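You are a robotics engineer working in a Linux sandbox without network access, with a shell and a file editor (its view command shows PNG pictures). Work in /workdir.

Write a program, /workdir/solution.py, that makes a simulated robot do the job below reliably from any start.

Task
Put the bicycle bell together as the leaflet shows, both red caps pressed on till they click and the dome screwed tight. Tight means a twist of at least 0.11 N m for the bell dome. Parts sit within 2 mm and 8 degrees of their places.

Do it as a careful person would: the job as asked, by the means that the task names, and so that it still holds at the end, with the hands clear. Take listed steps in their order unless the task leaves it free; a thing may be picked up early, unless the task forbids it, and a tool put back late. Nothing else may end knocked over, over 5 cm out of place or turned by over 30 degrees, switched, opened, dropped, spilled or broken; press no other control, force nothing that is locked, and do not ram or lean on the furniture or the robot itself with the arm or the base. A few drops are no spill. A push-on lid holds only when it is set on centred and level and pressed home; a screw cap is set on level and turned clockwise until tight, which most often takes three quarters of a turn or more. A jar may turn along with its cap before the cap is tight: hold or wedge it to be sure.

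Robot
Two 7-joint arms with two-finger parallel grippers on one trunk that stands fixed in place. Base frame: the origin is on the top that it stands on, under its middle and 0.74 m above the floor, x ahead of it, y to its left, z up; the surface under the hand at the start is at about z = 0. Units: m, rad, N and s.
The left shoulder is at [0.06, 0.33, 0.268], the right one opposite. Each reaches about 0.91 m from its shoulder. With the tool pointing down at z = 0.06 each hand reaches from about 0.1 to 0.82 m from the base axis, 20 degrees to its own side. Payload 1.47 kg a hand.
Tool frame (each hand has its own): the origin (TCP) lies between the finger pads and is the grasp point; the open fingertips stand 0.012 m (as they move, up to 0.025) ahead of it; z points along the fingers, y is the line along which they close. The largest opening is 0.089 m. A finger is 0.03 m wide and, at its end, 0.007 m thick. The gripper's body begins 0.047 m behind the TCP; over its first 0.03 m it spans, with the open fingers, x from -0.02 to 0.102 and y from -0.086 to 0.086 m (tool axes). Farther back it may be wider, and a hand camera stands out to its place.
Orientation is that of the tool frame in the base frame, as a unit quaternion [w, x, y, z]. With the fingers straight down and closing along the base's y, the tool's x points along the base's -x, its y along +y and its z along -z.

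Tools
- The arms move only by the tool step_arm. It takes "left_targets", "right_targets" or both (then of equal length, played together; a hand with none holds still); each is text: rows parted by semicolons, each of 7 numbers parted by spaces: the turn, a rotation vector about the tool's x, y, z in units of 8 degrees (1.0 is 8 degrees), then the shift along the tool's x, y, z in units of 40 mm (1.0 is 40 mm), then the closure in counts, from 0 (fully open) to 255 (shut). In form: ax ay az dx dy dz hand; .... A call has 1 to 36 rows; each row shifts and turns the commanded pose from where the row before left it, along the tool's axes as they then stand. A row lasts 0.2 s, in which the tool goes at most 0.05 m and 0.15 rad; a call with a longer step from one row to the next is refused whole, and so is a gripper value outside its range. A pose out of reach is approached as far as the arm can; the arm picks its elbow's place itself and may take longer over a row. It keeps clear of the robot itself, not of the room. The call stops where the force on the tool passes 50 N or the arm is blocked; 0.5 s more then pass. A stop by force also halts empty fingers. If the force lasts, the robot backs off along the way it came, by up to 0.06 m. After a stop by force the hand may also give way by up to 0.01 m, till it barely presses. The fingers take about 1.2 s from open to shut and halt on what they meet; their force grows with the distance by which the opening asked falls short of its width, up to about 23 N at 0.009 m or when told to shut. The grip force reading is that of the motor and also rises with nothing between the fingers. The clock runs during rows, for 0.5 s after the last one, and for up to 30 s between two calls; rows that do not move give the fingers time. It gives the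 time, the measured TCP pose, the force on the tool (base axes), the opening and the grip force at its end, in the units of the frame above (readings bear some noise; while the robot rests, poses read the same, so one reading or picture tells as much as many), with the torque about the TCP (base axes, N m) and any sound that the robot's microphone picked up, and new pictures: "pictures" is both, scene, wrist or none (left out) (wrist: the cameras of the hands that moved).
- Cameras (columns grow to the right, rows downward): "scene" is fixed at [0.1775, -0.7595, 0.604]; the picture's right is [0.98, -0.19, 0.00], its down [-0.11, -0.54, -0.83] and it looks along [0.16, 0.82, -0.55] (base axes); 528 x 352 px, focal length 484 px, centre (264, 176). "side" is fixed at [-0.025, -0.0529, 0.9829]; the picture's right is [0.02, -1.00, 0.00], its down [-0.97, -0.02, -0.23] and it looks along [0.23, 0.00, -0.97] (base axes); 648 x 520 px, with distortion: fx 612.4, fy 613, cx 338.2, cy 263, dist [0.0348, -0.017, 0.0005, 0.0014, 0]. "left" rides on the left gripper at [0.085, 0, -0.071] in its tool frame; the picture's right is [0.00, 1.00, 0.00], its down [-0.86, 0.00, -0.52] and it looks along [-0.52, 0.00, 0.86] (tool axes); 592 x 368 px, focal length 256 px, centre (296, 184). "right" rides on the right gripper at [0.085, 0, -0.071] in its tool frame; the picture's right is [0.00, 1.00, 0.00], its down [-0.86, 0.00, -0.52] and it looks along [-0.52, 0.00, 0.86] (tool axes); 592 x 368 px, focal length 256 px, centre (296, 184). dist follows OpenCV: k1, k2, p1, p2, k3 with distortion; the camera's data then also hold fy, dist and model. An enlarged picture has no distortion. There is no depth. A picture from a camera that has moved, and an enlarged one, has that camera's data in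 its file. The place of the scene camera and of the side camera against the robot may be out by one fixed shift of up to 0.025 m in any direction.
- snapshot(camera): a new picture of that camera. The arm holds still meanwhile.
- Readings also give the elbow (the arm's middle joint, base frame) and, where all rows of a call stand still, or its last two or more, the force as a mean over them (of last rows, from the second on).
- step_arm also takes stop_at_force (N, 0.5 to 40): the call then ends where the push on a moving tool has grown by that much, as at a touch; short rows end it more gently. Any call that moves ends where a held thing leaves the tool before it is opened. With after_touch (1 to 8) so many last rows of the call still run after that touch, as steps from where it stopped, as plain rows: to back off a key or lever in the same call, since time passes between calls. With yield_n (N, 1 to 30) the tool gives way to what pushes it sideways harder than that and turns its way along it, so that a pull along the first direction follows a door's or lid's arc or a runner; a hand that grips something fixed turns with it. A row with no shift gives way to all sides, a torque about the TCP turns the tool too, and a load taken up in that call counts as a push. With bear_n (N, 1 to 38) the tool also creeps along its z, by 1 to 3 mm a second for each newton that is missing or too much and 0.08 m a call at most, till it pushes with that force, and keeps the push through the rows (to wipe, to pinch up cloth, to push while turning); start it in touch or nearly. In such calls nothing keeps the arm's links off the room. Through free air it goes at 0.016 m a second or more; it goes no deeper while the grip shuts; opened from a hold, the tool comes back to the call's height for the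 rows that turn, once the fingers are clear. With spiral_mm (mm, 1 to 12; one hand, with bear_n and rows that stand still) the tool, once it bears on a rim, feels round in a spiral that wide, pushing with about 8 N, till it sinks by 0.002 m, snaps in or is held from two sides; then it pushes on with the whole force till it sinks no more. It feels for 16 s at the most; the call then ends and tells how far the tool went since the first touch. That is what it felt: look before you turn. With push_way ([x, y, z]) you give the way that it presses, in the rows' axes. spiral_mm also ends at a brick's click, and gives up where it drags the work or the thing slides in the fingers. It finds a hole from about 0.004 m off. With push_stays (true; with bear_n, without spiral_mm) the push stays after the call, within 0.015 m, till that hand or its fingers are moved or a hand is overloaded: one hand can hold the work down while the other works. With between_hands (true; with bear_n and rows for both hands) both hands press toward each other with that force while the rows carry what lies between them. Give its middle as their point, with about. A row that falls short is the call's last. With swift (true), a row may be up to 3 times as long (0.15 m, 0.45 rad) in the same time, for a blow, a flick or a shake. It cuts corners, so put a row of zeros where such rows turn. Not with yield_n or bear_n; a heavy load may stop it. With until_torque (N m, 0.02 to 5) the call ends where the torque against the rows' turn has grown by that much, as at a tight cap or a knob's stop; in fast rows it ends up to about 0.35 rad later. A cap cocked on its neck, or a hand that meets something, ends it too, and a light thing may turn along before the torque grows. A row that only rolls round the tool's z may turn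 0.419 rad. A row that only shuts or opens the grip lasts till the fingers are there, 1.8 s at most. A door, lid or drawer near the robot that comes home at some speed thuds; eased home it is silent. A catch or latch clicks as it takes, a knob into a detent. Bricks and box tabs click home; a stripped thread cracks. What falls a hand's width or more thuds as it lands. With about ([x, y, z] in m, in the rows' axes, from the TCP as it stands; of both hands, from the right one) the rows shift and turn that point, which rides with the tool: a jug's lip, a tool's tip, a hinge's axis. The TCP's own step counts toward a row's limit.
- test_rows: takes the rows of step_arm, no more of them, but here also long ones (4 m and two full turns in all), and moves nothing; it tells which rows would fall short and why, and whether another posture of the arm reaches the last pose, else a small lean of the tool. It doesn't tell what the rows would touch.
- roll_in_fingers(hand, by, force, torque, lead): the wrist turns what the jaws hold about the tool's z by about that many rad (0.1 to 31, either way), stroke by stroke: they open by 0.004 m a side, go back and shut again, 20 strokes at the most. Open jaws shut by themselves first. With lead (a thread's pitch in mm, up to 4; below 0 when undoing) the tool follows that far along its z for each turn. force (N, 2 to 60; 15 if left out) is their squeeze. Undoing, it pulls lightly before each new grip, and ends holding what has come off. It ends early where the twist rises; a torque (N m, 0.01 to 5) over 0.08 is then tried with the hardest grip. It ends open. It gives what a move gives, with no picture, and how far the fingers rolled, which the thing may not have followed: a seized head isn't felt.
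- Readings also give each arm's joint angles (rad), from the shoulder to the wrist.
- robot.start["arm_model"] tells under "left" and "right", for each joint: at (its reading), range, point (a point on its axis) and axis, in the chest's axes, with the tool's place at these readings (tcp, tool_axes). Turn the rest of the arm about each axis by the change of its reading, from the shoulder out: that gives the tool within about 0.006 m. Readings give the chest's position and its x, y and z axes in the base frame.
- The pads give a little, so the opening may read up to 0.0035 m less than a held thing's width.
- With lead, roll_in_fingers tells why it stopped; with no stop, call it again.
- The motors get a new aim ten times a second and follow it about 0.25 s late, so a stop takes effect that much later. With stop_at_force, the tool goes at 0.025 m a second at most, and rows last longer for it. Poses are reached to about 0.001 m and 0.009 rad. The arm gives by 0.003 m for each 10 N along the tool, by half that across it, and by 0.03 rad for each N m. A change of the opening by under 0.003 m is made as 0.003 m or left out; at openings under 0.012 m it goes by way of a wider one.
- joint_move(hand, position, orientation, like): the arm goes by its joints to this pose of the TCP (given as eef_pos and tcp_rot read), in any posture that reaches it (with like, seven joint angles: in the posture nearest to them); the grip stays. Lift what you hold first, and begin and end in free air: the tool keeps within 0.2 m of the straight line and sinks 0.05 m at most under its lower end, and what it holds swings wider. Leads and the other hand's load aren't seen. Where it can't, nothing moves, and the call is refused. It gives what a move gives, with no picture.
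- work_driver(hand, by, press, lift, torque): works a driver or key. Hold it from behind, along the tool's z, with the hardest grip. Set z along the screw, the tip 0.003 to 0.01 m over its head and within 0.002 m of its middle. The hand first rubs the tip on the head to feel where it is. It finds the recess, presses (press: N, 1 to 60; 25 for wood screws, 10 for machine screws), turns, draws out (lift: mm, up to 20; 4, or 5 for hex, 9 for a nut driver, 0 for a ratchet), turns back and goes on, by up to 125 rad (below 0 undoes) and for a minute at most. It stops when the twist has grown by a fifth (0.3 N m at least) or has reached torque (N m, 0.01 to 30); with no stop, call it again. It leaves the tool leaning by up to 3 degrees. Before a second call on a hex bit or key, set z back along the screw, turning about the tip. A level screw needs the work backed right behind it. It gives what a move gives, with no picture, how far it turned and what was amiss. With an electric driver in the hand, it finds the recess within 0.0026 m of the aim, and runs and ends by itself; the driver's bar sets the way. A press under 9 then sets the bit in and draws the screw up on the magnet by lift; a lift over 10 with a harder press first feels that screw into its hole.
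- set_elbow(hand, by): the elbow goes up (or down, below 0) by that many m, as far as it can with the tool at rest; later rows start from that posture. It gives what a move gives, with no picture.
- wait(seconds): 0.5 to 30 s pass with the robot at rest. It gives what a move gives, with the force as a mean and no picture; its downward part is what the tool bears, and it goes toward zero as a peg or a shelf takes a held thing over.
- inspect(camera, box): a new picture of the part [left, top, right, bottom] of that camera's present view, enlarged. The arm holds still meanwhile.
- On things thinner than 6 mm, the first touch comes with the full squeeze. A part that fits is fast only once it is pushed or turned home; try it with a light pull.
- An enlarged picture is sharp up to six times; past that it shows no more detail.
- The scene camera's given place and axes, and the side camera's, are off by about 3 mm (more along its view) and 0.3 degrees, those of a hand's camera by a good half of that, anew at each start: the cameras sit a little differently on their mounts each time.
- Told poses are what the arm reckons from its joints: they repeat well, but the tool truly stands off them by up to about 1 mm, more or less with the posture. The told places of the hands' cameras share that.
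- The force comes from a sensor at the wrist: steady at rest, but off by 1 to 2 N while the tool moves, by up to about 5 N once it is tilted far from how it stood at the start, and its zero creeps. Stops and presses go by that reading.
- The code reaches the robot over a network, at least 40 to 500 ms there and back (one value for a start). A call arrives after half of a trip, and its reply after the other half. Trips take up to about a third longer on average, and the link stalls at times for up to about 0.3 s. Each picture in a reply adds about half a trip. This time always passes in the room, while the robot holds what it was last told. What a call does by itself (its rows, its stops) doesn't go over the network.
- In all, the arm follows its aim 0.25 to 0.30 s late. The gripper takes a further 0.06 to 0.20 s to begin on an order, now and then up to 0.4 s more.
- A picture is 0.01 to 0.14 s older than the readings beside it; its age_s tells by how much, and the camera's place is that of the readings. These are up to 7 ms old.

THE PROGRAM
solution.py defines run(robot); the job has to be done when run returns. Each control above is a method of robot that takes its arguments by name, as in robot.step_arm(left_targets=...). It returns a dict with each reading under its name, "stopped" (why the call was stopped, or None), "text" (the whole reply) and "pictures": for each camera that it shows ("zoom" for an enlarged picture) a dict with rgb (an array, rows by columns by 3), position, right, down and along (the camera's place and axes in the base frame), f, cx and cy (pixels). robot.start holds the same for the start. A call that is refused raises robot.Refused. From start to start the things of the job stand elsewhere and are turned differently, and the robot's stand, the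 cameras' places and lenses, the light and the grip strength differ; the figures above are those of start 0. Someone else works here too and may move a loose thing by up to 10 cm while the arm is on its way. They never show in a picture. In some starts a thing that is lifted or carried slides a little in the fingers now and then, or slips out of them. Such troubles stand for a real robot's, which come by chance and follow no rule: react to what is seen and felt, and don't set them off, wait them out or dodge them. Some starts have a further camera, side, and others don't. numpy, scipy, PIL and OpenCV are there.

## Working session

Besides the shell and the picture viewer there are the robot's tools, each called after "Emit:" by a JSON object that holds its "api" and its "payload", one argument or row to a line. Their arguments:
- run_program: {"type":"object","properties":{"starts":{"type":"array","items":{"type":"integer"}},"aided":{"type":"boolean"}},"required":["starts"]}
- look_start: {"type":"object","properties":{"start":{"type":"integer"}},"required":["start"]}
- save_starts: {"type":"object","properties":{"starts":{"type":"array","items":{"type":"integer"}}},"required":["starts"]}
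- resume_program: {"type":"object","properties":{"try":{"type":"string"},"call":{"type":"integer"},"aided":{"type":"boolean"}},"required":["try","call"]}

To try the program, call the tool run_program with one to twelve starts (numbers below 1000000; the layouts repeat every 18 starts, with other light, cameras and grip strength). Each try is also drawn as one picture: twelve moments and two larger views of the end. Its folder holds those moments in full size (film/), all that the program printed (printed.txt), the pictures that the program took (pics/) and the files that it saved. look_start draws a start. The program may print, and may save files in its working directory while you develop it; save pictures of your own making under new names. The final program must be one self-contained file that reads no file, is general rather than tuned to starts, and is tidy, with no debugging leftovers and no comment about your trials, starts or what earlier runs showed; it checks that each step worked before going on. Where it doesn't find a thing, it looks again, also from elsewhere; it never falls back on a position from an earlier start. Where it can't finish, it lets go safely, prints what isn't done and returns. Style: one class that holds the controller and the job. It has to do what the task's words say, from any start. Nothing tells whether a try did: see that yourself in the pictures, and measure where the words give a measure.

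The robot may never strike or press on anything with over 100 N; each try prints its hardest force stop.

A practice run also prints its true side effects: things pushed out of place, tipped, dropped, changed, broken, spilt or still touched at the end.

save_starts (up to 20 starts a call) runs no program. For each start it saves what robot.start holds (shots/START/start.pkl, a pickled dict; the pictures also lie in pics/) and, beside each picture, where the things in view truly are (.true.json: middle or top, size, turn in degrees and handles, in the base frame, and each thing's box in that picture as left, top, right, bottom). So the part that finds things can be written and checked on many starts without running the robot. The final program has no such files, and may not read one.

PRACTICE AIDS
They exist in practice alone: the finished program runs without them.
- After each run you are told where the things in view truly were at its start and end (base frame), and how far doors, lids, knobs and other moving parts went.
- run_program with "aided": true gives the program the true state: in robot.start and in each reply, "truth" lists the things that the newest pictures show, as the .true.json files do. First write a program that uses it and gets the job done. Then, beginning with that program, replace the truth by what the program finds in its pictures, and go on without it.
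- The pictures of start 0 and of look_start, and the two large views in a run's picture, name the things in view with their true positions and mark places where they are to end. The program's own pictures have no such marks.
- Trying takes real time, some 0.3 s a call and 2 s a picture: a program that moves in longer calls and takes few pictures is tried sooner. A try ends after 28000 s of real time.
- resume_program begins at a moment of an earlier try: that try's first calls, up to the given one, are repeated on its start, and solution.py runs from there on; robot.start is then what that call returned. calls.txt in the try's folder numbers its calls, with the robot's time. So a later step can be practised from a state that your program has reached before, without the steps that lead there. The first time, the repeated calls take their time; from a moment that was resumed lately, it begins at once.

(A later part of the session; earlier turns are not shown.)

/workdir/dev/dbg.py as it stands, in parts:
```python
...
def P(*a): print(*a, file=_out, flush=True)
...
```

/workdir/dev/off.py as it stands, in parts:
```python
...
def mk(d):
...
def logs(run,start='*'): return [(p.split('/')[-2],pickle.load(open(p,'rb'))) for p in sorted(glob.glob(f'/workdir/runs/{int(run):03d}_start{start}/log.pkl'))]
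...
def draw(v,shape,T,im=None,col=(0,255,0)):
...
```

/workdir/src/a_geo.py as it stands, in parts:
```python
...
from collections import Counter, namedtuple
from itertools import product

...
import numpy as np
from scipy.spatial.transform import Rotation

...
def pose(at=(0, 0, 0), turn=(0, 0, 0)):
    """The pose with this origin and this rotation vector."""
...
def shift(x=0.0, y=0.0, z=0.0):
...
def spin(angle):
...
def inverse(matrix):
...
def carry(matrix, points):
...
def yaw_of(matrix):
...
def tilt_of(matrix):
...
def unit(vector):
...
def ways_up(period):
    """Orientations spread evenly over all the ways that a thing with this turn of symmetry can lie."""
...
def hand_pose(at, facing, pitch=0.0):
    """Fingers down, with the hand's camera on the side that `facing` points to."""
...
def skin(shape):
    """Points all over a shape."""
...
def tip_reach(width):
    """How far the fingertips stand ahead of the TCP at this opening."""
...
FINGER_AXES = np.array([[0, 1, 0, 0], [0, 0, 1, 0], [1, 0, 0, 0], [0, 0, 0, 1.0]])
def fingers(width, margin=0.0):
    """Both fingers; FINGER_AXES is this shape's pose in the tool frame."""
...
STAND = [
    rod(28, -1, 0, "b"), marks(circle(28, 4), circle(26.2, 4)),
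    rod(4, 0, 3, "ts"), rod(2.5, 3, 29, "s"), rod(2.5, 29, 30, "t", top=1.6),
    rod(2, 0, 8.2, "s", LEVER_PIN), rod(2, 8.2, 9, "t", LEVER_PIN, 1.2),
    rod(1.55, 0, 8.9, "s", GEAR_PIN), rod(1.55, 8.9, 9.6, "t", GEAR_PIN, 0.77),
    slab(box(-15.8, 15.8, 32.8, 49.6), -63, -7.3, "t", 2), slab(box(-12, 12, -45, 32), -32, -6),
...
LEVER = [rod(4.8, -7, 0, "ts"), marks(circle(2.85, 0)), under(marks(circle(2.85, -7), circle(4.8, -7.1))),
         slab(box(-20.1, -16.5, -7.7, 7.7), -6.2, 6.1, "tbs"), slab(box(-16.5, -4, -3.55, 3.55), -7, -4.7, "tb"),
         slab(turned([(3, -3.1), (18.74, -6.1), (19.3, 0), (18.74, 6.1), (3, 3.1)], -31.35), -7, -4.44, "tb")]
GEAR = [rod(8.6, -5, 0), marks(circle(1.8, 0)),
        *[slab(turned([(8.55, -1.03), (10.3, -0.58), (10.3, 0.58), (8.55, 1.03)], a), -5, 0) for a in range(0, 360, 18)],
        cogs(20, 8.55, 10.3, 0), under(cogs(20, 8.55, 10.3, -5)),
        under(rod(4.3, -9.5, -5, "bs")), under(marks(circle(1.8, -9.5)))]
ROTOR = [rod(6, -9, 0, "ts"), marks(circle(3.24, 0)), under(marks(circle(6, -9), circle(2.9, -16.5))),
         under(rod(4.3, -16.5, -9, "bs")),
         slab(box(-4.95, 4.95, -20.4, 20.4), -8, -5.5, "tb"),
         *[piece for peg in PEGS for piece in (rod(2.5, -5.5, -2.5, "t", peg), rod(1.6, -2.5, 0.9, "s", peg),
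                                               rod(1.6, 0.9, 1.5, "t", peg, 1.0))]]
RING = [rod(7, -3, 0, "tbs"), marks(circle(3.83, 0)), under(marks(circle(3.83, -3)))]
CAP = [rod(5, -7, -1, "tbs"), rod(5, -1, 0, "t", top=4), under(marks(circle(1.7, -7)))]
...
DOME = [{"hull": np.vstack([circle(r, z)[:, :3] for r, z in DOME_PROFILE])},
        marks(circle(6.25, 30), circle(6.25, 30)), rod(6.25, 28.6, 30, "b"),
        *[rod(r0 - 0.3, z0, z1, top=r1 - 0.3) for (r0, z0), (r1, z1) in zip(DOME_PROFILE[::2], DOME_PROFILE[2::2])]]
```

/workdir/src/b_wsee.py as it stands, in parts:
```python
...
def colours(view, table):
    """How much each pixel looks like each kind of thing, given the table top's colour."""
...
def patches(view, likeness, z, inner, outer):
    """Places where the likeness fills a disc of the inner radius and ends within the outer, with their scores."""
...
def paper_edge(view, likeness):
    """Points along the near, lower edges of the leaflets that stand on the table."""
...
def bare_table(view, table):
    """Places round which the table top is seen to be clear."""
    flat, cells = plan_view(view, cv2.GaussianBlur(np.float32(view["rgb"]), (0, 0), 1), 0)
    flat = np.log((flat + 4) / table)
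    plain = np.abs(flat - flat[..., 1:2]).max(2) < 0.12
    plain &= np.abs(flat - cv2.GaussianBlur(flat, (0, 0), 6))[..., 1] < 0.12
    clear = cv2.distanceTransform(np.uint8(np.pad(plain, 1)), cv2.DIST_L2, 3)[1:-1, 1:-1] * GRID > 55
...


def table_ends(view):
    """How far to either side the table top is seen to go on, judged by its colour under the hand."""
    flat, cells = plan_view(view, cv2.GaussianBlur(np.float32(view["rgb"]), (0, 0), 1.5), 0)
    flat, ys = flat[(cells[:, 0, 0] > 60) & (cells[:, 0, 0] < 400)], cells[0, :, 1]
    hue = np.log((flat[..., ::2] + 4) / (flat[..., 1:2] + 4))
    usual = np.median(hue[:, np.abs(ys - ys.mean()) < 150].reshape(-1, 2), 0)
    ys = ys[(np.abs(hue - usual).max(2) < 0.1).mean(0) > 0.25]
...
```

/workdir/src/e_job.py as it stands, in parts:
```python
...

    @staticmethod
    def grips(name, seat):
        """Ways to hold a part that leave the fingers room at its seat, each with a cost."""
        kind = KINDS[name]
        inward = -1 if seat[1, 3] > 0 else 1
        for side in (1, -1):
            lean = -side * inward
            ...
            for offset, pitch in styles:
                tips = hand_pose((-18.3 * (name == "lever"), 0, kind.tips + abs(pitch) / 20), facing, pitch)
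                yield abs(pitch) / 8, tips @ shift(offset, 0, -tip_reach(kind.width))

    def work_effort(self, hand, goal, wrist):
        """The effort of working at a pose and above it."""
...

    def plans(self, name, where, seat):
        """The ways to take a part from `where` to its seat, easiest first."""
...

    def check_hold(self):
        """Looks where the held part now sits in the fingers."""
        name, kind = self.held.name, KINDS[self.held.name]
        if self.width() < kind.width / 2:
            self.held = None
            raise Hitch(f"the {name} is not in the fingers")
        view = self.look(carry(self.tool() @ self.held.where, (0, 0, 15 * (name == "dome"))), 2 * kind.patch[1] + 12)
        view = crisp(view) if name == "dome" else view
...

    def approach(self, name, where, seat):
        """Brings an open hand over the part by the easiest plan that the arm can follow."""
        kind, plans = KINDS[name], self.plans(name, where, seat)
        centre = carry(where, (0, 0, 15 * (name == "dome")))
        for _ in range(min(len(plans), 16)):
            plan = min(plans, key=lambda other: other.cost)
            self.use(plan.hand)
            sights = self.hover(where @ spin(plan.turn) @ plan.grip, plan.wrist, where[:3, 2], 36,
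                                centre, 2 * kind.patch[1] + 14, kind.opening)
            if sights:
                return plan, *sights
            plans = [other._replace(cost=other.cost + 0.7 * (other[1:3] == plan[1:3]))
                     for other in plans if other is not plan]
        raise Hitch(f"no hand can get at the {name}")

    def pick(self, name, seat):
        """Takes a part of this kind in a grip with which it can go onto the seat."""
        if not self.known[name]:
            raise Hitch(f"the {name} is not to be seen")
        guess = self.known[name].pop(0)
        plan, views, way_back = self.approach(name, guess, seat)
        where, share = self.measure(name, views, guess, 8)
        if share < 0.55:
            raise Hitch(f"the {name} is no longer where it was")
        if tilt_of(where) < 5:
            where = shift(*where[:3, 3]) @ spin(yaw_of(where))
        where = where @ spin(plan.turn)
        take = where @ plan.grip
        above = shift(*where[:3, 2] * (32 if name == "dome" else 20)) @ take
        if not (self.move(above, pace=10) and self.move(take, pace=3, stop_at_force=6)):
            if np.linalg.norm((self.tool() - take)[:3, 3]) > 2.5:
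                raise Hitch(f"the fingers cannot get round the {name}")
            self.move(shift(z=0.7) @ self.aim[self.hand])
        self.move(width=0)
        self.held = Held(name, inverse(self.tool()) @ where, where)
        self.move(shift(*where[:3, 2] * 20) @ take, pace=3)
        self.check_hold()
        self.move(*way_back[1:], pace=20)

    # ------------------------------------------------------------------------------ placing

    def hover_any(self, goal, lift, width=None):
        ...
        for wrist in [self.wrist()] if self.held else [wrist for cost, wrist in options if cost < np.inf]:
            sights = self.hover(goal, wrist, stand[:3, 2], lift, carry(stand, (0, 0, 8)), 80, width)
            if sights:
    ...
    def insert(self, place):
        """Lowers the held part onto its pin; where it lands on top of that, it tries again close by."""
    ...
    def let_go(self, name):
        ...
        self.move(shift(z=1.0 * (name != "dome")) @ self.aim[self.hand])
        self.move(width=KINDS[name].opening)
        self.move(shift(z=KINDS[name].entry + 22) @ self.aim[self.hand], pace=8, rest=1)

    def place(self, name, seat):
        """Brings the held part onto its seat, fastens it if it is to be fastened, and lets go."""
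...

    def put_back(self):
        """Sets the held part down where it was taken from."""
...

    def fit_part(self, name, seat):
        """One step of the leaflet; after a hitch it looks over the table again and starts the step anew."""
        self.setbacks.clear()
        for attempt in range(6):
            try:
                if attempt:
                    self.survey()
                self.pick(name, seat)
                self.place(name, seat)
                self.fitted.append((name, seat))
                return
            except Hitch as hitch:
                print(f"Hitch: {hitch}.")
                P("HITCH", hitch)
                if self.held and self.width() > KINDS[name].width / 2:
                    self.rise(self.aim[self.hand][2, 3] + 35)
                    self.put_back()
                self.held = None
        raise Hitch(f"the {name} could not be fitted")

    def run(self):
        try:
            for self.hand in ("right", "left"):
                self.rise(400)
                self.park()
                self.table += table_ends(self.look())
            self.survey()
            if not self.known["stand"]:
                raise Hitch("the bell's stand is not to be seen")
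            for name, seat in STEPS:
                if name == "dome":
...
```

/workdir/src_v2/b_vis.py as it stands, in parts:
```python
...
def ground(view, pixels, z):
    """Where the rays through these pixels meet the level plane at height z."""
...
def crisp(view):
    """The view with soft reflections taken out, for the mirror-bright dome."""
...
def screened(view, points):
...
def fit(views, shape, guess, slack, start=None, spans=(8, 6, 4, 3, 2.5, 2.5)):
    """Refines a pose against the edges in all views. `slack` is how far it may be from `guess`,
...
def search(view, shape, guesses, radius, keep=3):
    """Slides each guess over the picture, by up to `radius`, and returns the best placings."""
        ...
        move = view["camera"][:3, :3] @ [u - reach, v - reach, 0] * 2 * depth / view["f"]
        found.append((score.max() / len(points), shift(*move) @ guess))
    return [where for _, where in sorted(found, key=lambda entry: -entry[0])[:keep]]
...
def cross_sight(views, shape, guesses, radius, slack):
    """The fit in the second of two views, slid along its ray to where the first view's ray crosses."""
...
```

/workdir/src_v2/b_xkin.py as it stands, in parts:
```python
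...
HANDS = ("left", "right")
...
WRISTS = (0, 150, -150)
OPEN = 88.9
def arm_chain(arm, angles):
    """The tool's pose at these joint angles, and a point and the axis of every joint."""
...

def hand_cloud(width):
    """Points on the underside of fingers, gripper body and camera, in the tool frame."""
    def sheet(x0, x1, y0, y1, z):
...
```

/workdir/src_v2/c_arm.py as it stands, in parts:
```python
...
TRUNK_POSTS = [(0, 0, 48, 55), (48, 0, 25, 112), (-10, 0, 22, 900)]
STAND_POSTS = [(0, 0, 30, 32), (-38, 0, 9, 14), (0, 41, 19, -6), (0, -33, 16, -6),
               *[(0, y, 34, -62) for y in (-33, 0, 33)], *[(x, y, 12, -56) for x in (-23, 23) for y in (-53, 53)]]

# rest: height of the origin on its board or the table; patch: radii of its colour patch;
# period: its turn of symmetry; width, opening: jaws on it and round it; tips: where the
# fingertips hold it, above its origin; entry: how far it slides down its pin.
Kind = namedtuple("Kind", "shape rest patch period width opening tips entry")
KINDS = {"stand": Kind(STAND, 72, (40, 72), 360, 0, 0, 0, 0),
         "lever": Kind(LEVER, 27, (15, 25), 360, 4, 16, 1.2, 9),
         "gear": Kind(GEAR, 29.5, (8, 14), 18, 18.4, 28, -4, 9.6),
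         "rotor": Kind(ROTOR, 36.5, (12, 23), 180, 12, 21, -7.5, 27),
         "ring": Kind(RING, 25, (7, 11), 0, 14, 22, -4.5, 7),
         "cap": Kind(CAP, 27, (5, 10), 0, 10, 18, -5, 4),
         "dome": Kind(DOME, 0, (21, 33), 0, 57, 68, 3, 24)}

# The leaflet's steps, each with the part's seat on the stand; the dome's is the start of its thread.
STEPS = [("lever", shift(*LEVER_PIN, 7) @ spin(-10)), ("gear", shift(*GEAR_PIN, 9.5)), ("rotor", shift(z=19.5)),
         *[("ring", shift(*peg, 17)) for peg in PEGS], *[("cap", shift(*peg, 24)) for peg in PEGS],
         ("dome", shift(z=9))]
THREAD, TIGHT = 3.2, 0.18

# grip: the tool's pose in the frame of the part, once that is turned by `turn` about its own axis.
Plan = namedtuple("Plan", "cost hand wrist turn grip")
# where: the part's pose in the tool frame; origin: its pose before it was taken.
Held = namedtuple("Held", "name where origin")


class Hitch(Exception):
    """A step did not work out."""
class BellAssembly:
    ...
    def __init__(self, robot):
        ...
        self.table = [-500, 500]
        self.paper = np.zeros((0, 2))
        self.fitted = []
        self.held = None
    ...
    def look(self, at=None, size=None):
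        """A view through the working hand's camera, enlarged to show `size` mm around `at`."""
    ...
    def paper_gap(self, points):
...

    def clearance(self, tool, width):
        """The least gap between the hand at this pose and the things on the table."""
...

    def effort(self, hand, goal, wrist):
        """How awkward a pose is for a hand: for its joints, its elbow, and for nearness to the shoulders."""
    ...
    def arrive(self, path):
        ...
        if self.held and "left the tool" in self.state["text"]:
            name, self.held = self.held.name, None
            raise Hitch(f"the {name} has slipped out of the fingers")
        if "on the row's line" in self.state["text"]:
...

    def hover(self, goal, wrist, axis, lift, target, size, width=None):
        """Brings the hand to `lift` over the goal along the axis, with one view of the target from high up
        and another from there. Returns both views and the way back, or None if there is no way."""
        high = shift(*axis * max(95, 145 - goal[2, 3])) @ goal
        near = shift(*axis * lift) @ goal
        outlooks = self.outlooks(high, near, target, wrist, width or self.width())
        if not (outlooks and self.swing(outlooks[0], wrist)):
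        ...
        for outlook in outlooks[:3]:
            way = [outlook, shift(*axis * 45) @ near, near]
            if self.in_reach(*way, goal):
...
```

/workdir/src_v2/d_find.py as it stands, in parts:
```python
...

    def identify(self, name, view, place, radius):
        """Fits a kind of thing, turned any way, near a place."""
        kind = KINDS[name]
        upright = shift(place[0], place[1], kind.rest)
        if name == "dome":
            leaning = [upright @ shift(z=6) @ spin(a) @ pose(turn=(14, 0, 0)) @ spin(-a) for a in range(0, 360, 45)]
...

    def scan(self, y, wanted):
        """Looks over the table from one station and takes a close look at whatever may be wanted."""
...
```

View /workdir/v/a.png

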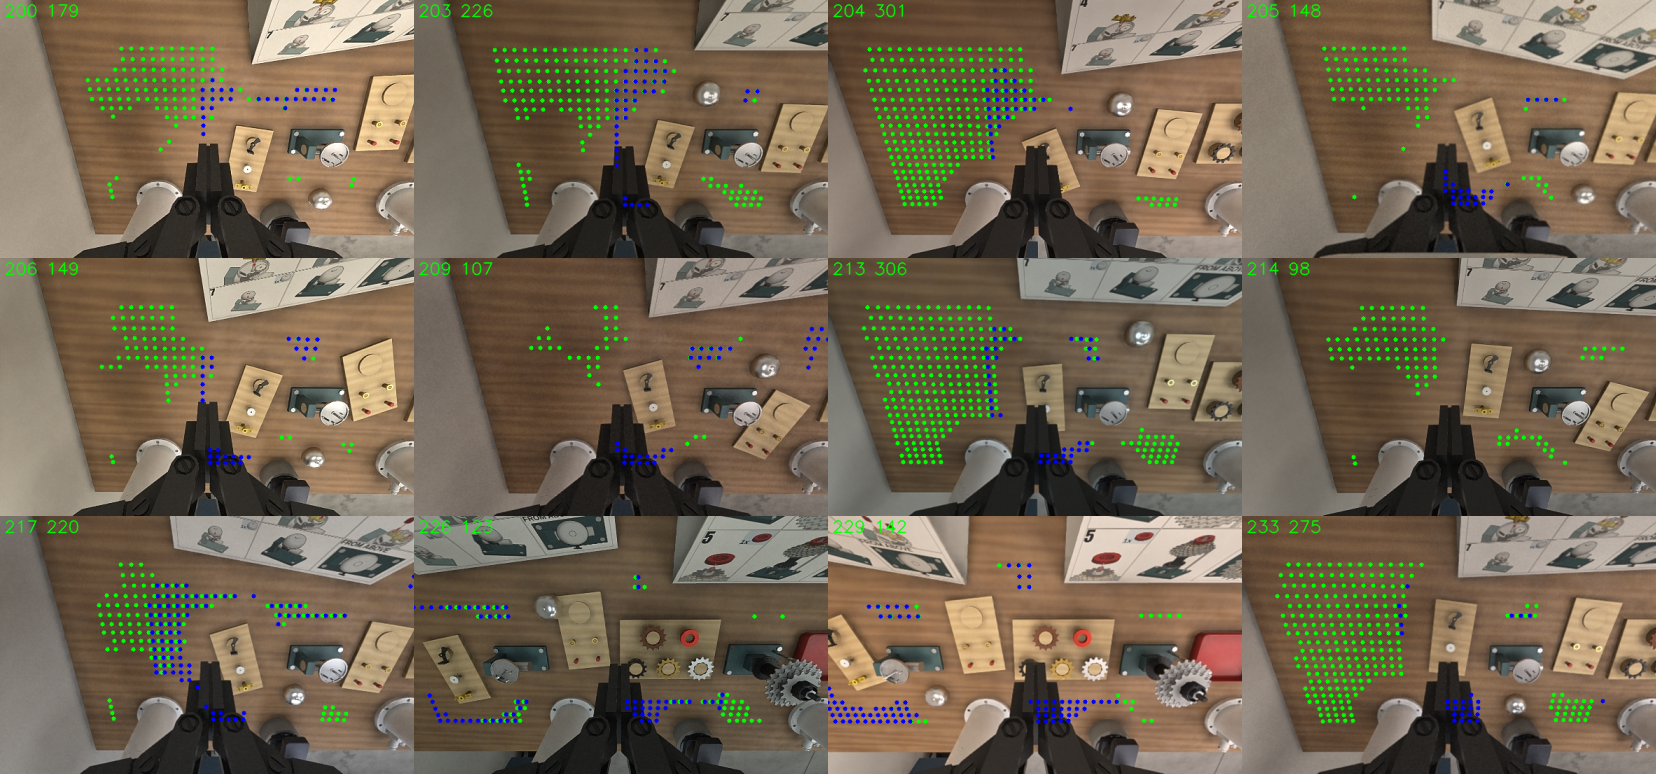

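```bash
cd /workdir; python3 - <<'E'
def sub(f,a,b,n=1):
    s=open(f).read(); assert s.count(a)>=1,(f,a); open(f,'w').write(s.replace(a,b) if n==0 else s.replace(a,b,n))
def between(f,a,b,new):
    s=open(f).read(); i=s.index(a); j=s.index(b,i) if b else len(s); open(f,'w').write(s[:i]+new+s[j:])
w='src/b_wsee.py'
sub(w,'''(0, 0), 1), 0)
    flat = np.log((flat + 4) / table)
    plain = np.abs(flat - flat[..., 1:2]).max(2) < 0.12
    plain &= np.abs(flat - cv2.GaussianBlur(flat, (0, 0), 6))[..., 1] < 0.12''','''(0, 0), 1.5), 0)
    flat = np.log((flat + 4) / table)
    plain = np.abs(flat - flat[..., 1:2]).max(2) < 0.15
    plain &= np.abs(flat - cv2.GaussianBlur(flat, (0, 0), 7))[..., 1] < 0.13''')

c='src/c_arm.py'
between(c,'# rest: height','# The leaflet','''# rest: height of the origin on its board or the table; patch: radii of its colour patch;
# period: its turn of symmetry; width, opening: jaws on it and round it; tips: where the
# fingertips hold it, above its origin; entry: how far it slides down its pin.
Kind = namedtuple("Kind", "shape rest patch period width opening tips entry")
KINDS = {"stand": Kind(STAND, 72, (40, 72), 360, 0, 0, 0, 0),
         "lever": Kind(LEVER, 27, (15, 25), 360, 4, 12.6, -1.5, 9),
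         "gear": Kind(GEAR, 29.5, (8, 14), 18, 18.4, 28, -4.3, 9.6),
         "rotor": Kind(ROTOR, 36.5, (12, 23), 180, 12, 21, -8.3, 27),
         "ring": Kind(RING, 25, (7, 11), 0, 14, 22, -5.5, 7),
         "cap": Kind(CAP, 27, (5, 10), 0, 10, 18, -6, 4),
         "dome": Kind(DOME, 0, (21, 33), 0, 57, 68, 3, 24)}
SKINS = {name: skin(kind.shape) for name, kind in KINDS.items()}

# Where a part can be held however it lies: the middle, the bearings of the closing line, the width.
HANDLES = {"lever": [((-18.3, 0, 1), (0, 180), 3.6), ((-18.3, 0, 0), (90, 270), 15.4)],
           "gear": [((0, 0, -2.5), range(0, 360, 18), 20.6)],
           "rotor": [((0, 0, -4.5), (0, 180), 12), ((0, 0, -6.7), (90, 270), 40.8)],
           "ring": [((0, 0, -1.5), range(0, 360, 15), 14)],
           "cap": [((0, 0, -3.5), range(0, 360, 15), 10)],
           "dome": [((0, 0, 4), range(0, 360, 15), 58)]}

# The boards that the parts come on: two kinds that stand in line along each, and its half width.
BOARDS = (("rotor", "gear", 45), ("cap", "ring", 52))

''')
between(c,'# grip: the tool','class Hitch','''# grip: the tool's pose in the frame of the part, once that is turned by `turn` about its own axis;
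# release: the hand's pose in which the part is set down, or None if it goes straight to its seat.
Plan = namedtuple("Plan", "cost hand wrist turn grip width opening release")
# where: the part's pose in the tool frame.
Held = namedtuple("Held", "name where plan")


''')
sub(c,'''        self.paper = np.zeros((0, 2))
''','''        self.table_colour = None
        self.paper, self.bare = np.zeros((0, 2)), np.zeros((0, 2))
        self.pins, self.boards = [], []
''')
between(c,'    def clearance(','    def effort(','''    def posts(self):
        """All that is known to stand on the table, as upright cylinders."""
        posts = TRUNK_POSTS + self.boards + [(*self.arms[hand]["point"][0, :2], 62, 330) for hand in HANDS]
        for stand in self.known["stand"]:
            posts += [(*carry(stand, (x, y, 0))[:2], radius, stand[2, 3] + top) for x, y, radius, top in STAND_POSTS]
        for name in HANDLES:
            posts += [(*where[:2, 3], KINDS[name].patch[1] - 3, where[2, 3] + (30 if name == "dome" else 6))
                      for where in self.known[name]]
        return np.array(posts + self.pins)

    def clearance(self, tool, width, part=(np.inf, np.inf)):
        """The least gap between the hand at this pose and the things on the table, but for a part's own pin."""
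        posts, points = self.posts(), carry(tool, hand_cloud(width))
        posts = posts[(np.linalg.norm(posts[:, :2] - part[:2], axis=1) > 5) | (posts[:, 3] > 30)]
        gaps = np.maximum(cdist(points[:, :2], posts[:, :2]) - posts[:, 2], points[:, 2:] - posts[:, 3])
        return min(gaps.min(), self.paper_gap(points))

    def room(self, hand, angles):
        """How far the arm stays above the table, and over the stretch of it that has been seen, clear of any wall."""
        tool, joints, _ = arm_chain(self.arms[hand], angles)
        ys = np.vstack([joints[3:], carry(tool, [(0, 0, 0), (70, 0, -70)])])[:, 1]
        return min(ys.min() - min(self.table), max(self.table) - ys.max(), joints[3:, 2].min() + 15) - 90

''')
sub('src/a_geo.py','from scipy.spatial.transform','from scipy.spatial.distance import cdist\nfrom scipy.spatial.transform')
sub(c,'''    def hover(self, goal, wrist, axis, lift, target, size, width=None):
        """Brings the hand to `lift` over the goal along the axis, with one view of the target from high up
        and another from there. Returns both views and the way back, or None if there is no way."""
        high = shift(*axis * max(95, 145 - goal[2, 3])) @ goal
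        near = shift(*axis * lift) @ goal
''','''    def hover(self, goal, wrist, lift, target, size, width=None):
        """Brings the hand to `lift` over the goal, with one view of the target from high up and
        another from there. Returns both views and the way back, or None if there is no way."""
        high, near = lifted(goal, max(95, 145 - goal[2, 3])), lifted(goal, lift)
''')
sub(c,'[outlook, shift(*axis * 45) @ near, near]','[outlook, lifted(near, 45), near]')
sub('src/b_xkin.py','''def hand_cloud(width):''','''def lifted(tool, height):
    """The tool's pose raised as steeply as its fingers can slide off what lies between them."""
    return shift(*height * unit(np.array([0, 0, 1]) - tool[2, 1] * tool[:3, 1])) @ tool


def lowest(where, points):
    return carry(where, points)[:, 2].min()


@cache
def hand_cloud(width):''')
sub('src/a_geo.py','from itertools','from functools import cache\nfrom itertools')

d='src/d_find.py'
between(d,'    def scan(',None,'''    def overview(self, y, x=340, facing=0):
        """Looks over the table from one station. Returns the view and what its pixels look like."""
        self.use("left")
        self.rise(140)
        self.move(width=0)
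        self.swing(hand_pose((x, y, 320), facing, 12))
        view = self.look()
        view["screens"] = [(fingers(0, 1), view["tool"] @ FINGER_AXES)]
        if facing == 0:
            self.table_colour = np.median(np.float32(view["rgb"][60:230]).reshape(-1, 3), 0) + 4
        self.bare = np.vstack([self.bare, bare_table(view, self.table_colour)])
        return view, colours(view, self.table_colour)

    def candidates(self, name, view, likeness, near):
        """Places in a view that may hold a thing of this kind, the best and those nearest to `near` first."""
        found = patches(view, likeness[name], 20, *KINDS[name].patch)
        found.sort(key=lambda entry: (1 + np.sum((entry[1] - near)[:2] ** 2) / 150 ** 2) / entry[0])
        return [place for _, place in found
                if place[0] > 30 and not screened(view, [place])[0] and self.paper_gap(place[None]) > 0]

    def is_taken(self, place, names):
        return any(np.linalg.norm(where[:2, 3] - place[:2]) < KINDS[name].patch[1] + 4
                   for name in names for where in self.known[name])

    def close_look(self, name, place, margin=0):
        view = self.look(place + (0, 0, 25 * (name == "stand")), 2.6 * KINDS[name].patch[1] + 20 + margin)
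        return {**view, "screens": view["screens"] + self.assembly()}

    def scan(self, y, wanted):
        """Takes a close look at whatever may be wanted of the things in view from one station."""
        view, likeness = self.overview(y)
        self.paper = np.vstack([self.paper, paper_edge(view, likeness["paper"])])
        for name, count in wanted.items():
            near = self.known["stand"][0][:3, 3] if self.known["stand"] else (240, y, 0)
            view, misses = {**view, "screens": view["screens"][:1] + self.assembly()}, 0
            for place in self.candidates(name, view, likeness, near):
                if len(self.known[name]) < count and misses < 4 and not self.is_taken(place, HANDLES):
                    where, share = self.identify(name, self.close_look(name, place), place)
                    if share > 0.62:
                        self.known[name].append(where)
                    else:
                        misses += 1

    def survey(self):
        """Goes from station to station until the stand and all parts are known, and notes their boards."""
        def missing():
            wanted = Counter(["stand", *[name for name, _ in reversed(STEPS)]])
            return {name: count for name, count in wanted.items() if len(self.known[name]) < count}

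        for y in (200, -60, 330, -300, 80, 450):
            if not self.known["stand"]:
                self.scan(y, missing())
        if not self.known["stand"]:
            raise Hitch("the bell's stand is not to be seen")
        for offset in (-120, 120, 0, -270, 270, -190, 190):
            if missing():
                self.scan(self.known["stand"][0][1, 3] + offset, missing())
        self.pins = [(*where[:2, 3], *((16, 20) if name == "lever" else (4, 28)))
                     for name in HANDLES if name != "dome" for where in self.known[name]]
        for first, second, half in BOARDS:
            if self.known[first] and self.known[second]:
                start, middle = (np.mean(self.known[name], 0)[:3, 3] for name in (first, second))
                board = shift(*middle) @ spin(np.degrees(np.arctan2(*(middle - start)[1::-1])))
                self.boards += [(*carry(board, (x, y, 0))[:2], 10, 6)
                                for x in np.linspace(-66, 94, 12) for y in np.linspace(8 - half, half - 8, 7)]

    def examine(self, name, place):
        """The pose of a part that may lie any way up near a place, from two views; None if it is not there."""
        kind, station = KINDS[name], self.aim[self.hand]
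        middle = (SKINS[name].min(0) + SKINS[name].max(0)) / 2
        prepare = crisp if name == "dome" else dict
        slack = (10, 10, 10, 15, 15, 15 if kind.period else 0.1)
        first = prepare(self.close_look(name, place))
        guesses = [shift(*place) @ way_up @ shift(*-middle) for way_up in ways_up(kind.period)]
        fits = [fit([first], kind.shape, start, slack, spans=(12, 9, 6, 4, 3, 2.5, 2.5))
                for start in search(first, kind.shape, guesses, 10, 30)]
        fits = sorted((result for result in fits if result[1] > 0.45), key=lambda result: -result[1])[:8]
        for aside in (station @ shift(y=100), station @ shift(y=-100)):
            if fits and self.in_reach(aside) and self.move(aside):
                views = [prepare(self.close_look(name, fits[0][0][:3, 3], 25)), first]
                crossed = [cross_sight(views, kind.shape, [where], 20, slack)[0] for where, _ in fits]
                where, share = max((fit(views, kind.shape, where, slack) for where in crossed),
                                   key=lambda result: result[1])
                if share > 0.55:
                    return where
        return None

    def find(self, name, near):
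        """Looks from several sides for one more part of this kind, first of all round `near`."""
        x, y = max(230, near[0]), near[1]
        for station in ((y + 90,), (y - 90,), (y, x, -90), (y, x, 90), (y + 200,), (y - 200,)):
            view, likeness = self.overview(*station)
            places = [place for place in self.candidates(name, view, likeness, near) if not self.is_taken(place, [name])]
            for place in places[:3]:
                where = self.examine(name, place)
                if where is not None and not self.is_taken(where[:3, 3], [name]):
                    self.known[name].insert(0, where)
                    return
        raise Hitch(f"the {name} is not to be seen")

''')
sub(d,'''    def identify(self, name, view, place, radius):
        """Fits a kind of thing, turned any way, near a place."""
        kind = KINDS[name]
        upright = shift(place[0], place[1], kind.rest)
''','''    @staticmethod
    def identify(name, view, place):
        """Fits a kind of thing that stands upright near a place, turned any way."""
        kind = KINDS[name]
        upright, radius = shift(place[0], place[1], kind.rest), 12 + kind.patch[1] / 2
''')

e='src/e_job.py'
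sub(e,'kind.tips + abs(pitch) / 20','kind.tips + abs(pitch) / 15')
between(e,'    def plans(','    def check_hold(','''    def floor(self, name, where):
        """The height that the fingertips must keep above when they take this part."""
        on_pin = any(np.linalg.norm(where[:2, 3] - pin[:2]) < 4 for pin in self.pins) and tilt_of(where) < 10
        return 0 if on_pin else lowest(where, SKINS[name]) + 0.5

    def crowding(self, take, opening, where):
        """The cost of taking a part at this pose for the lack of room round the hand."""
        gap = min(self.clearance(lifted(take, lift), opening, where[:2, 3]) for lift in (0, 40))
        return max(0, 20 - gap) / 5 if gap >= 1 else np.inf

    def plans(self, name, where, seat):
        """The ways to take a part from `where` straight to its seat."""
        kind, floor, plans = KINDS[name], self.floor(name, where), []
        for awkward, grip in self.grips(name, seat):
            placing = self.known["stand"][0] @ seat @ grip
            at_seat = {(hand, wrist): self.work_effort(hand, placing, wrist) for hand in HANDS for wrist in WRISTS}
            for turn in range(0, 360, kind.period or 24):
                short = max(0, floor - lowest(where @ spin(turn) @ grip, hand_cloud(kind.width)))
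                take = where @ spin(turn) @ shift(z=short) @ grip
                if tilt_of(where) > 60 or short > 3.7 or abs(take[2, 1]) > 0.4:
                    continue
                handicap = awkward + short / 2 + 8 * abs(take[2, 1]) + self.crowding(take, kind.opening, where)
                plans += [Plan(cost + handicap + self.work_effort(hand, take, wrist), hand, wrist, turn,
                               shift(z=short) @ grip, kind.width, kind.opening, None)
                          for (hand, wrist), cost in at_seat.items() if cost < 12 and handicap < np.inf]
        return [plan for plan in plans if plan.cost < 30]

    def holds(self, name, where):
        """The poses in which the fingers can close on a part as it lies, each with the width there."""
        floor = self.floor(name, where)
        for middle, bearings, width in HANDLES[name]:
            for bearing, lean, offset in product(bearings, (-30, -15, 0, 20), (-11, 0, 11)):
                handle = where @ shift(*middle) @ spin(bearing)
                slope = np.degrees(np.arcsin(handle[2, 0]))
                take = (hand_pose(handle[:3, 3], yaw_of(handle) + 90) @ pose(turn=(slope, 0, 0))
                        @ pose(turn=(0, lean, 0)) @ shift(offset, 0, 5 - tip_reach(width)))
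                take = lifted(take, max(0, floor - lowest(take, hand_cloud(width))))
                x, y, z = carry(inverse(take) @ where, SKINS[name]).T
                in_the_way = (np.abs(x) < 17) & (z < tip_reach(width) + 1) & (np.abs(y) > width / 2 + 1.2)
                x, _, z = carry(inverse(take), handle[:3, 3])
                if abs(slope) < 22 and abs(x) < 14 and z < tip_reach(width) + 0.2 and not in_the_way.any():
                    yield take, width

    def releases(self, hand, wrist):
        """For each lean, the easiest pose in which a hand can let go over bare table, and its cost."""
        spots, releases = [], []
        for spot in self.bare[np.argsort(np.linalg.norm(self.bare - self.known["stand"][0][:2, 3], axis=1))]:
            if spot[0] > 200 and len(spots) < 14 and all(np.linalg.norm(spot - other) > 75 for other in spots):
                spots.append(spot)
        for lean in (0, 20, 40, 55, 65, 75):
            options = []
            for (rank, spot), facing in product(enumerate(spots), range(0, 360, 45)):
                goal = hand_pose((*spot, 20), facing, lean) @ shift(z=-25)
                forearm = carry(goal, [(0, 0, -80), (0, 0, -160), (0, 0, -250)])
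                if np.all(cdist(forearm[forearm[:, 2] < 170, :2], self.bare).min(1) < 20) and self.clearance(goal, 30) > 20:
                    options.append((self.work_effort(hand, goal, wrist) + rank / 7, goal))
            releases += sorted(options, key=lambda option: option[0])[:1]
        return [(cost, goal) for cost, goal in releases if cost < 10]

    @staticmethod
    def best_release(name, grip, width, releases):
        """The release that leaves a part in this grip most nearly upright, with the least fall, and its cost."""
        options = [(np.inf, None)]
        for cost, goal in releases:
            part, hand = lowest(goal @ inverse(grip), SKINS[name]), lowest(goal, hand_cloud(width)) - 1.5
            cost += max(15, tilt_of(goal @ inverse(grip))) / 4 + max(0, part - hand) / 5
            options.append((cost, shift(z=-min(part, hand)) @ goal))
        return min(options, key=lambda option: option[0])

    def relays(self, name, where):
        """The ways to take a part that cannot go straight to its seat and to set it down better."""
        plans, releases = [], cache(self.releases)
        for take, width in self.holds(name, where):
            grip, opening = inverse(where) @ take, width + 9
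            crowding = self.crowding(take, opening, where)
            for hand, wrist in product(HANDS, WRISTS if crowding < np.inf else ()):
                effort = self.work_effort(hand, take, wrist)
                if effort < 12:
                    cost, goal = self.best_release(name, grip, width, releases(hand, wrist))
                    plans.append(Plan(cost + effort + crowding + 8, hand, wrist, 0, grip, width, opening, goal))
        return [plan for plan in plans if plan.cost < np.inf]

    @staticmethod
    def style(plan):
        return plan.hand, plan.width, round(tilt_of(plan.grip) / 10), plan.release is None

    def measure(self, name, views, guess):
        """A part's pose from two views, and how well they show it."""
        free = 4 if name == "dome" or self.floor(name, guess) else 0.3
        views = [crisp(view) for view in views] if name == "dome" else views
        return cross_sight(views, KINDS[name].shape, [guess], 8, (5, 5, 2, free, free, 10 if KINDS[name].period else 0.1))

''')
sub(e,'''        if self.width() < kind.width / 2:
            self.held = None
            raise Hitch(f"the {name} is not in the fingers")
''','''        if self.width() < self.held.plan.width / 2:
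            self.held = None
            raise Hitch(f"the {name} is not in the fingers")
        if self.held.plan.release is not None:
            return
''')
between(e,'    def approach(','    # ------------------------------------------------------------------------------ placing','''    def approach(self, name, where, seat):
        """Brings an open hand over the part by the easiest plan that the arm can follow."""
        plans = self.plans(name, where, seat)
        if not plans or self.setbacks:
            plans += self.relays(name, where)
        centre = carry(where, (0, 0, 15 * (name == "dome")))
        for _ in range(min(len(plans), 16)):
            plan = min(plans, key=lambda other: other.cost + 0.3 * (other.hand != self.hand)
                       + self.setbacks[other.hand, other.wrist] + self.setbacks[self.style(other)])
            self.use(plan.hand)
            sights = self.hover(where @ spin(plan.turn) @ plan.grip, plan.wrist, 36,
                                centre, 2 * KINDS[name].patch[1] + 14, plan.opening)
            if sights:
                return plan, *sights
            plans = [other for other in plans if other is not plan]
            self.setbacks[plan.hand, plan.wrist] += 0.7
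        raise Hitch(f"no hand can get at the {name}")

    def pick(self, name, seat):
        """Takes a part of this kind, if it can in a grip with which it goes onto the seat."""
        guess = self.known[name].pop(0)
        self.last_seen = guess[:3, 3]
        plan, views, way_back = self.approach(name, guess, seat)
        where, share = self.measure(name, views, guess)
        self.setbacks[self.style(plan)] += 1.5
        if share < 0.5:
            raise Hitch(f"the {name} is no longer where it was")
        if tilt_of(where) < 5:
            where = shift(*where[:3, 3]) @ spin(yaw_of(where))
        where = where @ spin(plan.turn)
        take = where @ plan.grip
        low = lowest(take, hand_cloud(plan.width)) < self.floor(name, where) + 1
        aside = shift(*where[:3, 0] * -1.7 * (plan.opening == KINDS["lever"].opening))
        if not (self.move(aside @ lifted(take, 32 if name == "dome" else 20), pace=10)
                and self.move(aside @ lifted(take, -3 * low), pace=3 - 1.5 * low, rest=low, stop_at_force=5)):
            if np.linalg.norm((self.tool() - aside @ take)[:3, 3]) > 3:
                raise Hitch(f"the fingers cannot get round the {name}")
            self.move(lifted(self.aim[self.hand], 0.6 + tip_reach(plan.width) - tip_reach(plan.opening)))
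        self.move(inverse(aside) @ self.aim[self.hand], width=0)
        self.move(rest=4)
        self.held = Held(name, inverse(self.tool()) @ where, plan)
        self.move(lifted(take, 20), pace=3)
        self.check_hold()
        self.move(*way_back[1:], pace=20)

    def set_down(self):
        """Lowers the held part onto bare table, as nearly upright as the hand can turn it, and lets go."""
        name, where, plan = self.held
        goal = plan.release
        if goal is None:
            goal = self.best_release(name, inverse(where), plan.width, self.releases(self.hand, self.wrist()))[1]
        if not (goal is not None and self.swing(goal, self.wrist()) and self.move(shift(z=20) @ goal, pace=20)):
            self.setbacks[self.hand, self.wrist()] += 3
            raise Hitch(f"the {name} cannot be set down")
        self.move(goal, pace=1.5, rest=2, stop_at_force=4)
        self.last_seen = (self.tool() @ where)[:3, 3]
        self.held = None
        self.move(width=min(OPEN, plan.width + 30))
        self.move(shift(z=60) @ self.aim[self.hand], pace=10)

''')
sub(e,'self.hover(goal, wrist, stand[:3, 2], lift,','self.hover(goal, wrist, lift,')
sub(e,'''        self.move(width=KINDS[name].opening)
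        self.move(shift(z=KINDS[name].entry + 22) @ self.aim[self.hand], pace=8, rest=1)
''','''        self.move(width=KINDS[name].opening)
        aside = shift(*self.known["stand"][0][:3, 0] * -1.7 * (name == "lever")) @ self.aim[self.hand]
        self.move(aside, aside, shift(z=KINDS[name].entry + 22) @ aside, pace=8, rest=1)
''')
between(e,'    def put_back(','    def run(','''    def fit_part(self, name, seat):
        """One step of the leaflet. A part that is lost or lies awkwardly is looked for and taken anew."""
        needed = [other for other, _ in STEPS[len(self.fitted):]].count(name)
        self.setbacks.clear()
        self.last_seen, unseen = self.known["stand"][0][:3, 3], 0
        for _ in range(14):
            try:
                if self.held:
                    self.rise(self.aim[self.hand][2, 3] + 35)
                    self.set_down()
                if len(self.known[name]) < needed:
                    self.find(name, self.last_seen)
                self.pick(name, seat)
                if self.held.plan.release is None:
                    self.place(name, seat)
                    self.fitted.append((name, seat))
                    return
                self.set_down()
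            except Hitch as hitch:
                print(f"Hitch: {hitch}.")
                P("HITCH", hitch)
                if "to be seen" in str(hitch):
                    break
        raise Hitch(f"the {name} could not be fitted")

''')
sub(e,'''            if not self.known["stand"]:
                raise Hitch("the bell's stand is not to be seen")
''','')
sub(c,'''            name, self.held = self.held.name, None
''','''            name, self.held, self.last_seen = self.held.name, None, self.tool()[:3, 3]
''')
sub(c,'''        self.held = None
        self.sounds''','''        self.held, self.last_seen = None, None
        self.sounds''')
sub(e,'''            self.held = None
            raise Hitch(f"the {name} is not in the fingers")''','''            self.held, self.last_seen = None, self.tool()[:3, 3]
            raise Hitch(f"the {name} is not in the fingers")''')
sub(e,'''self.last_seen, unseen = self.known["stand"][0][:3, 3], 0''','''self.last_seen = self.known["stand"][0][:3, 3]''')
E
cd dev; cat > t10.py <<'E'
from off import *
import time
# general pose search on the close looks of dropped parts
O=[];N=[]
for st,i,name,p in ((200,30,'lever',(202,116,20)),(200,57,'lever',(197,122,20)),(217,54,'lever',(226,50,20)),(229,35,'lever',(355,655,20)),(206,72,'lever',(221,44,20)),(203,80,'rotor',(205,-22,20)),(203,84,'rotor',(205,-22,20)),(203,74,'rotor',(205,-22,20))):
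    v=mk(logs(27,st)[0][1][i]); kind=KINDS[name]; t=time.time()
    place=ground(v,v['rgb'].shape[1::-1]/np.array(2),20)
    if name=='rotor': place=ground(v,(290,190),20)
    if st==200 and i==57: place=ground(v,(290,185),20)
    middle=(SKINS[name].min(0)+SKINS[name].max(0))/2
    slack=(10,10,10,15,15,15)
    G=[shift(*place)@w@shift(*-middle) for w in ways_up(kind.period)]
    S=search(v,kind.shape,G,10,30); t1=time.time()-t
    F=sorted([(*fit([v],kind.shape,s,slack,spans=(12,9,6,4,3,2.5,2.5)),k) for k,s in enumerate(S)],key=lambda r:-r[1])
    print(st,i,'%.0f %.0fs'%(t1,time.time()-t),[(round(q,2),round(tilt_of(T)),round(yaw_of(T)),k) for T,q,k in F[:7]],F[0][0][:3,3],lowest(F[0][0],SKINS[name]).round(1))
    O.append(draw(v,kind.shape,F[0][0])[60:310,150:450]);N.append(f'{st}')
sheet(O,N,4,scale=1.4)
E
python3 t10.py
```

```text
200 30 10 10s [(np.float64(0.8), 50, 124, 13), (np.float64(0.8), 115, 113, 17), (np.float64(0.78), 90, 124, 7), (np.float64(0.76), 37, 125, 3), (np.float64(0.75), 33, 125, 1), (np.float64(0.74), 35, 124, 4), (np.float64(0.7), 47, 128, 5)] [203.6  114.44  14.25] -4.8
200 57 10 11s [(np.float64(0.76), 160, 122, 13), (np.float64(0.75), 160, 122, 21), (np.float64(0.64), 71, 38, 0), (np.float64(0.62), 63, 29, 4), (np.float64(0.62), 87, 28, 19), (np.float64(0.57), 72, 10, 3), (np.float64(0.55), 163, 119, 29)] [194.49 126.99   9.79] 7.4
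217 54 10 11s [(np.float64(0.77), 159, -105, 5), (np.float64(0.75), 159, -105, 9), (np.float64(0.54), 68, -134, 13), (np.float64(0.53), 122, 20, 0), (np.float64(0.52), 93, -111, 21), (np.float64(0.5), 122, 6, 1), (np.float64(0.49), 122, 62, 23)] [215.54  37.28   3.16] 0.6
229 35 10 10s [(np.float64(0.76), 1, -120, 2), (np.float64(0.76), 1, -120, 0), (np.float64(0.76), 1, -120, 3), (np.float64(0.76), 1, -120, 18), (np.float64(0.75), 1, -120, 25), (np.float64(0.65), 58, 91, 4), (np.float64(0.63), 58, 101, 1)] [350.73 662.32   4.79] -2.4
206 72 9 10s [(np.float64(0.84), 24, 95, 14), (np.float64(0.83), 24, 95, 8), (np.float64(0.68), 113, -154, 2), (np.float64(0.55), 70, -144, 5), (np.float64(0.54), 104, -142, 17), (np.float64(0.54), 75, 56, 6), (np.float64(0.53), 105, -138, 7)] [212.83  42.6   12.74] -1.1
203 80 6 7s [(np.float64(0.72), 114, -110, 1), (np.float64(0.56), 91, 89, 22), (np.float64(0.54), 85, 50, 12), (np.float64(0.54), 133, -87, 28), (np.float64(0.52), 122, -103, 4), (np.float64(0.52), 110, -114, 21), (np.float64(0.52), 119, -9, 25)] [193.47 -36.38   7.3 ] -0.9
203 84 6 7s [(np.float64(0.65), 116, -109, 0), (np.float64(0.57), 135, 133, 8), (np.float64(0.57), 125, -93, 3), (np.float64(0.56), 113, 130, 13), (np.float64(0.54), 136, 88, 11), (np.float64(0.54), 158, 122, 27), (np.float64(0.53), 46, 131, 28)] [195.54 -35.44   8.97] 1.0
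203 74 6 7s [(np.float64(0.56), 118, 107, 1), (np.float64(0.51), 97, 127, 9), (np.float64(0.51), 60, 123, 0), (np.float64(0.5), 59, 146, 8), (np.float64(0.48), 116, -108, 11), (np.float64(0.47), 66, 164, 12), (np.float64(0.47), 85, 33, 7)] [183.35 -30.87  -1.45] -16.8
```

View /workdir/v/a.png

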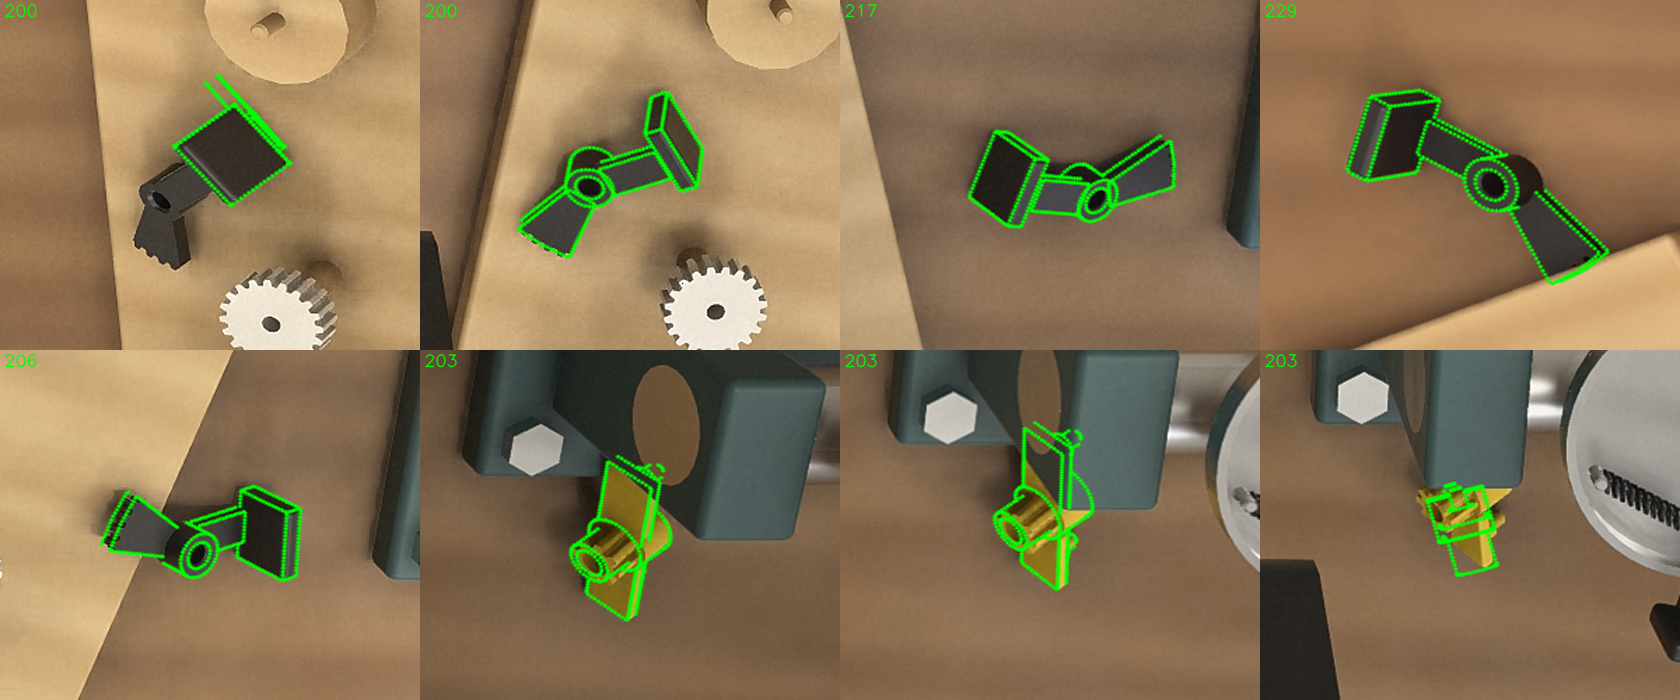

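```bash
cd /workdir; python3 - <<'E'
s=open('src/b_vis.py').read()
s=s.replace("found.append((score.max() / len(points), shift(*move) @ guess))","found.append((score.max() / len(points) ** 0.7, shift(*move) @ guess))")
open('src/b_vis.py','w').write(s)
E
cd dev; sed -i 's/^    O.append(draw.*$/    O+=[cv2.resize(x[110:280,210:380],None,fx=2.4,fy=2.4,interpolation=cv2.INTER_CUBIC) for x in (v["rgb"],draw(v,kind.shape,F[0][0]))]*(i in(30,80,84,54));N+=["",""]*(i in(30,80,84,54))/; s/scale=1.4/scale=1/; s/round(q,2)/round(float(q),2)/' t10.py; python3 t10.py
```

```text
200 30 9 9s [(0.8, 50, 124, 13), (0.78, 90, 124, 5), (0.76, 37, 125, 6), (0.75, 33, 125, 2), (0.74, 35, 124, 8), (0.7, 47, 128, 3), (0.69, 128, 121, 0)] [203.6  114.44  14.25] -4.8
200 57 9 10s [(0.76, 160, 122, 11), (0.75, 160, 122, 18), (0.64, 71, 38, 0), (0.62, 63, 29, 3), (0.62, 87, 28, 21), (0.57, 72, 10, 1), (0.55, 163, 119, 25)] [194.49 126.99   9.79] 7.4
217 54 9 10s [(0.77, 159, -105, 3), (0.75, 159, -105, 8), (0.54, 68, -134, 13), (0.53, 122, 20, 0), (0.5, 122, 6, 2), (0.49, 122, 62, 18), (0.48, 66, 38, 6)] [215.54  37.28   3.16] 0.6
229 35 10 11s [(0.76, 1, -120, 1), (0.76, 1, -120, 0), (0.76, 1, -120, 3), (0.76, 1, -120, 21), (0.65, 58, 91, 4), (0.63, 58, 101, 2), (0.6, 57, 154, 5)] [350.73 662.32   4.79] -2.4
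206 72 10 11s [(0.84, 24, 95, 12), (0.83, 24, 95, 5), (0.68, 113, -154, 2), (0.57, 122, -148, 27), (0.55, 70, -144, 4), (0.54, 104, -142, 26), (0.54, 75, 56, 3)] [212.83  42.6   12.74] -1.1
203 80 6 7s [(0.72, 114, -110, 2), (0.56, 91, 89, 20), (0.54, 85, 50, 15), (0.54, 133, -87, 27), (0.52, 122, -103, 6), (0.52, 110, -114, 18), (0.52, 119, -9, 29)] [193.47 -36.38   7.3 ] -0.9
203 84 6 7s [(0.65, 116, -109, 0), (0.57, 135, 133, 12), (0.57, 125, -93, 5), (0.56, 113, 130, 18), (0.54, 136, 88, 14), (0.53, 46, 131, 29), (0.51, 168, -56, 22)] [195.54 -35.44   8.97] 1.0
203 74 6 7s [(0.56, 118, 107, 1), (0.51, 97, 127, 16), (0.51, 60, 123, 0), (0.5, 59, 146, 10), (0.48, 116, -108, 7), (0.47, 66, 164, 11), (0.47, 85, 33, 8)] [183.35 -30.87  -1.45] -16.8
```

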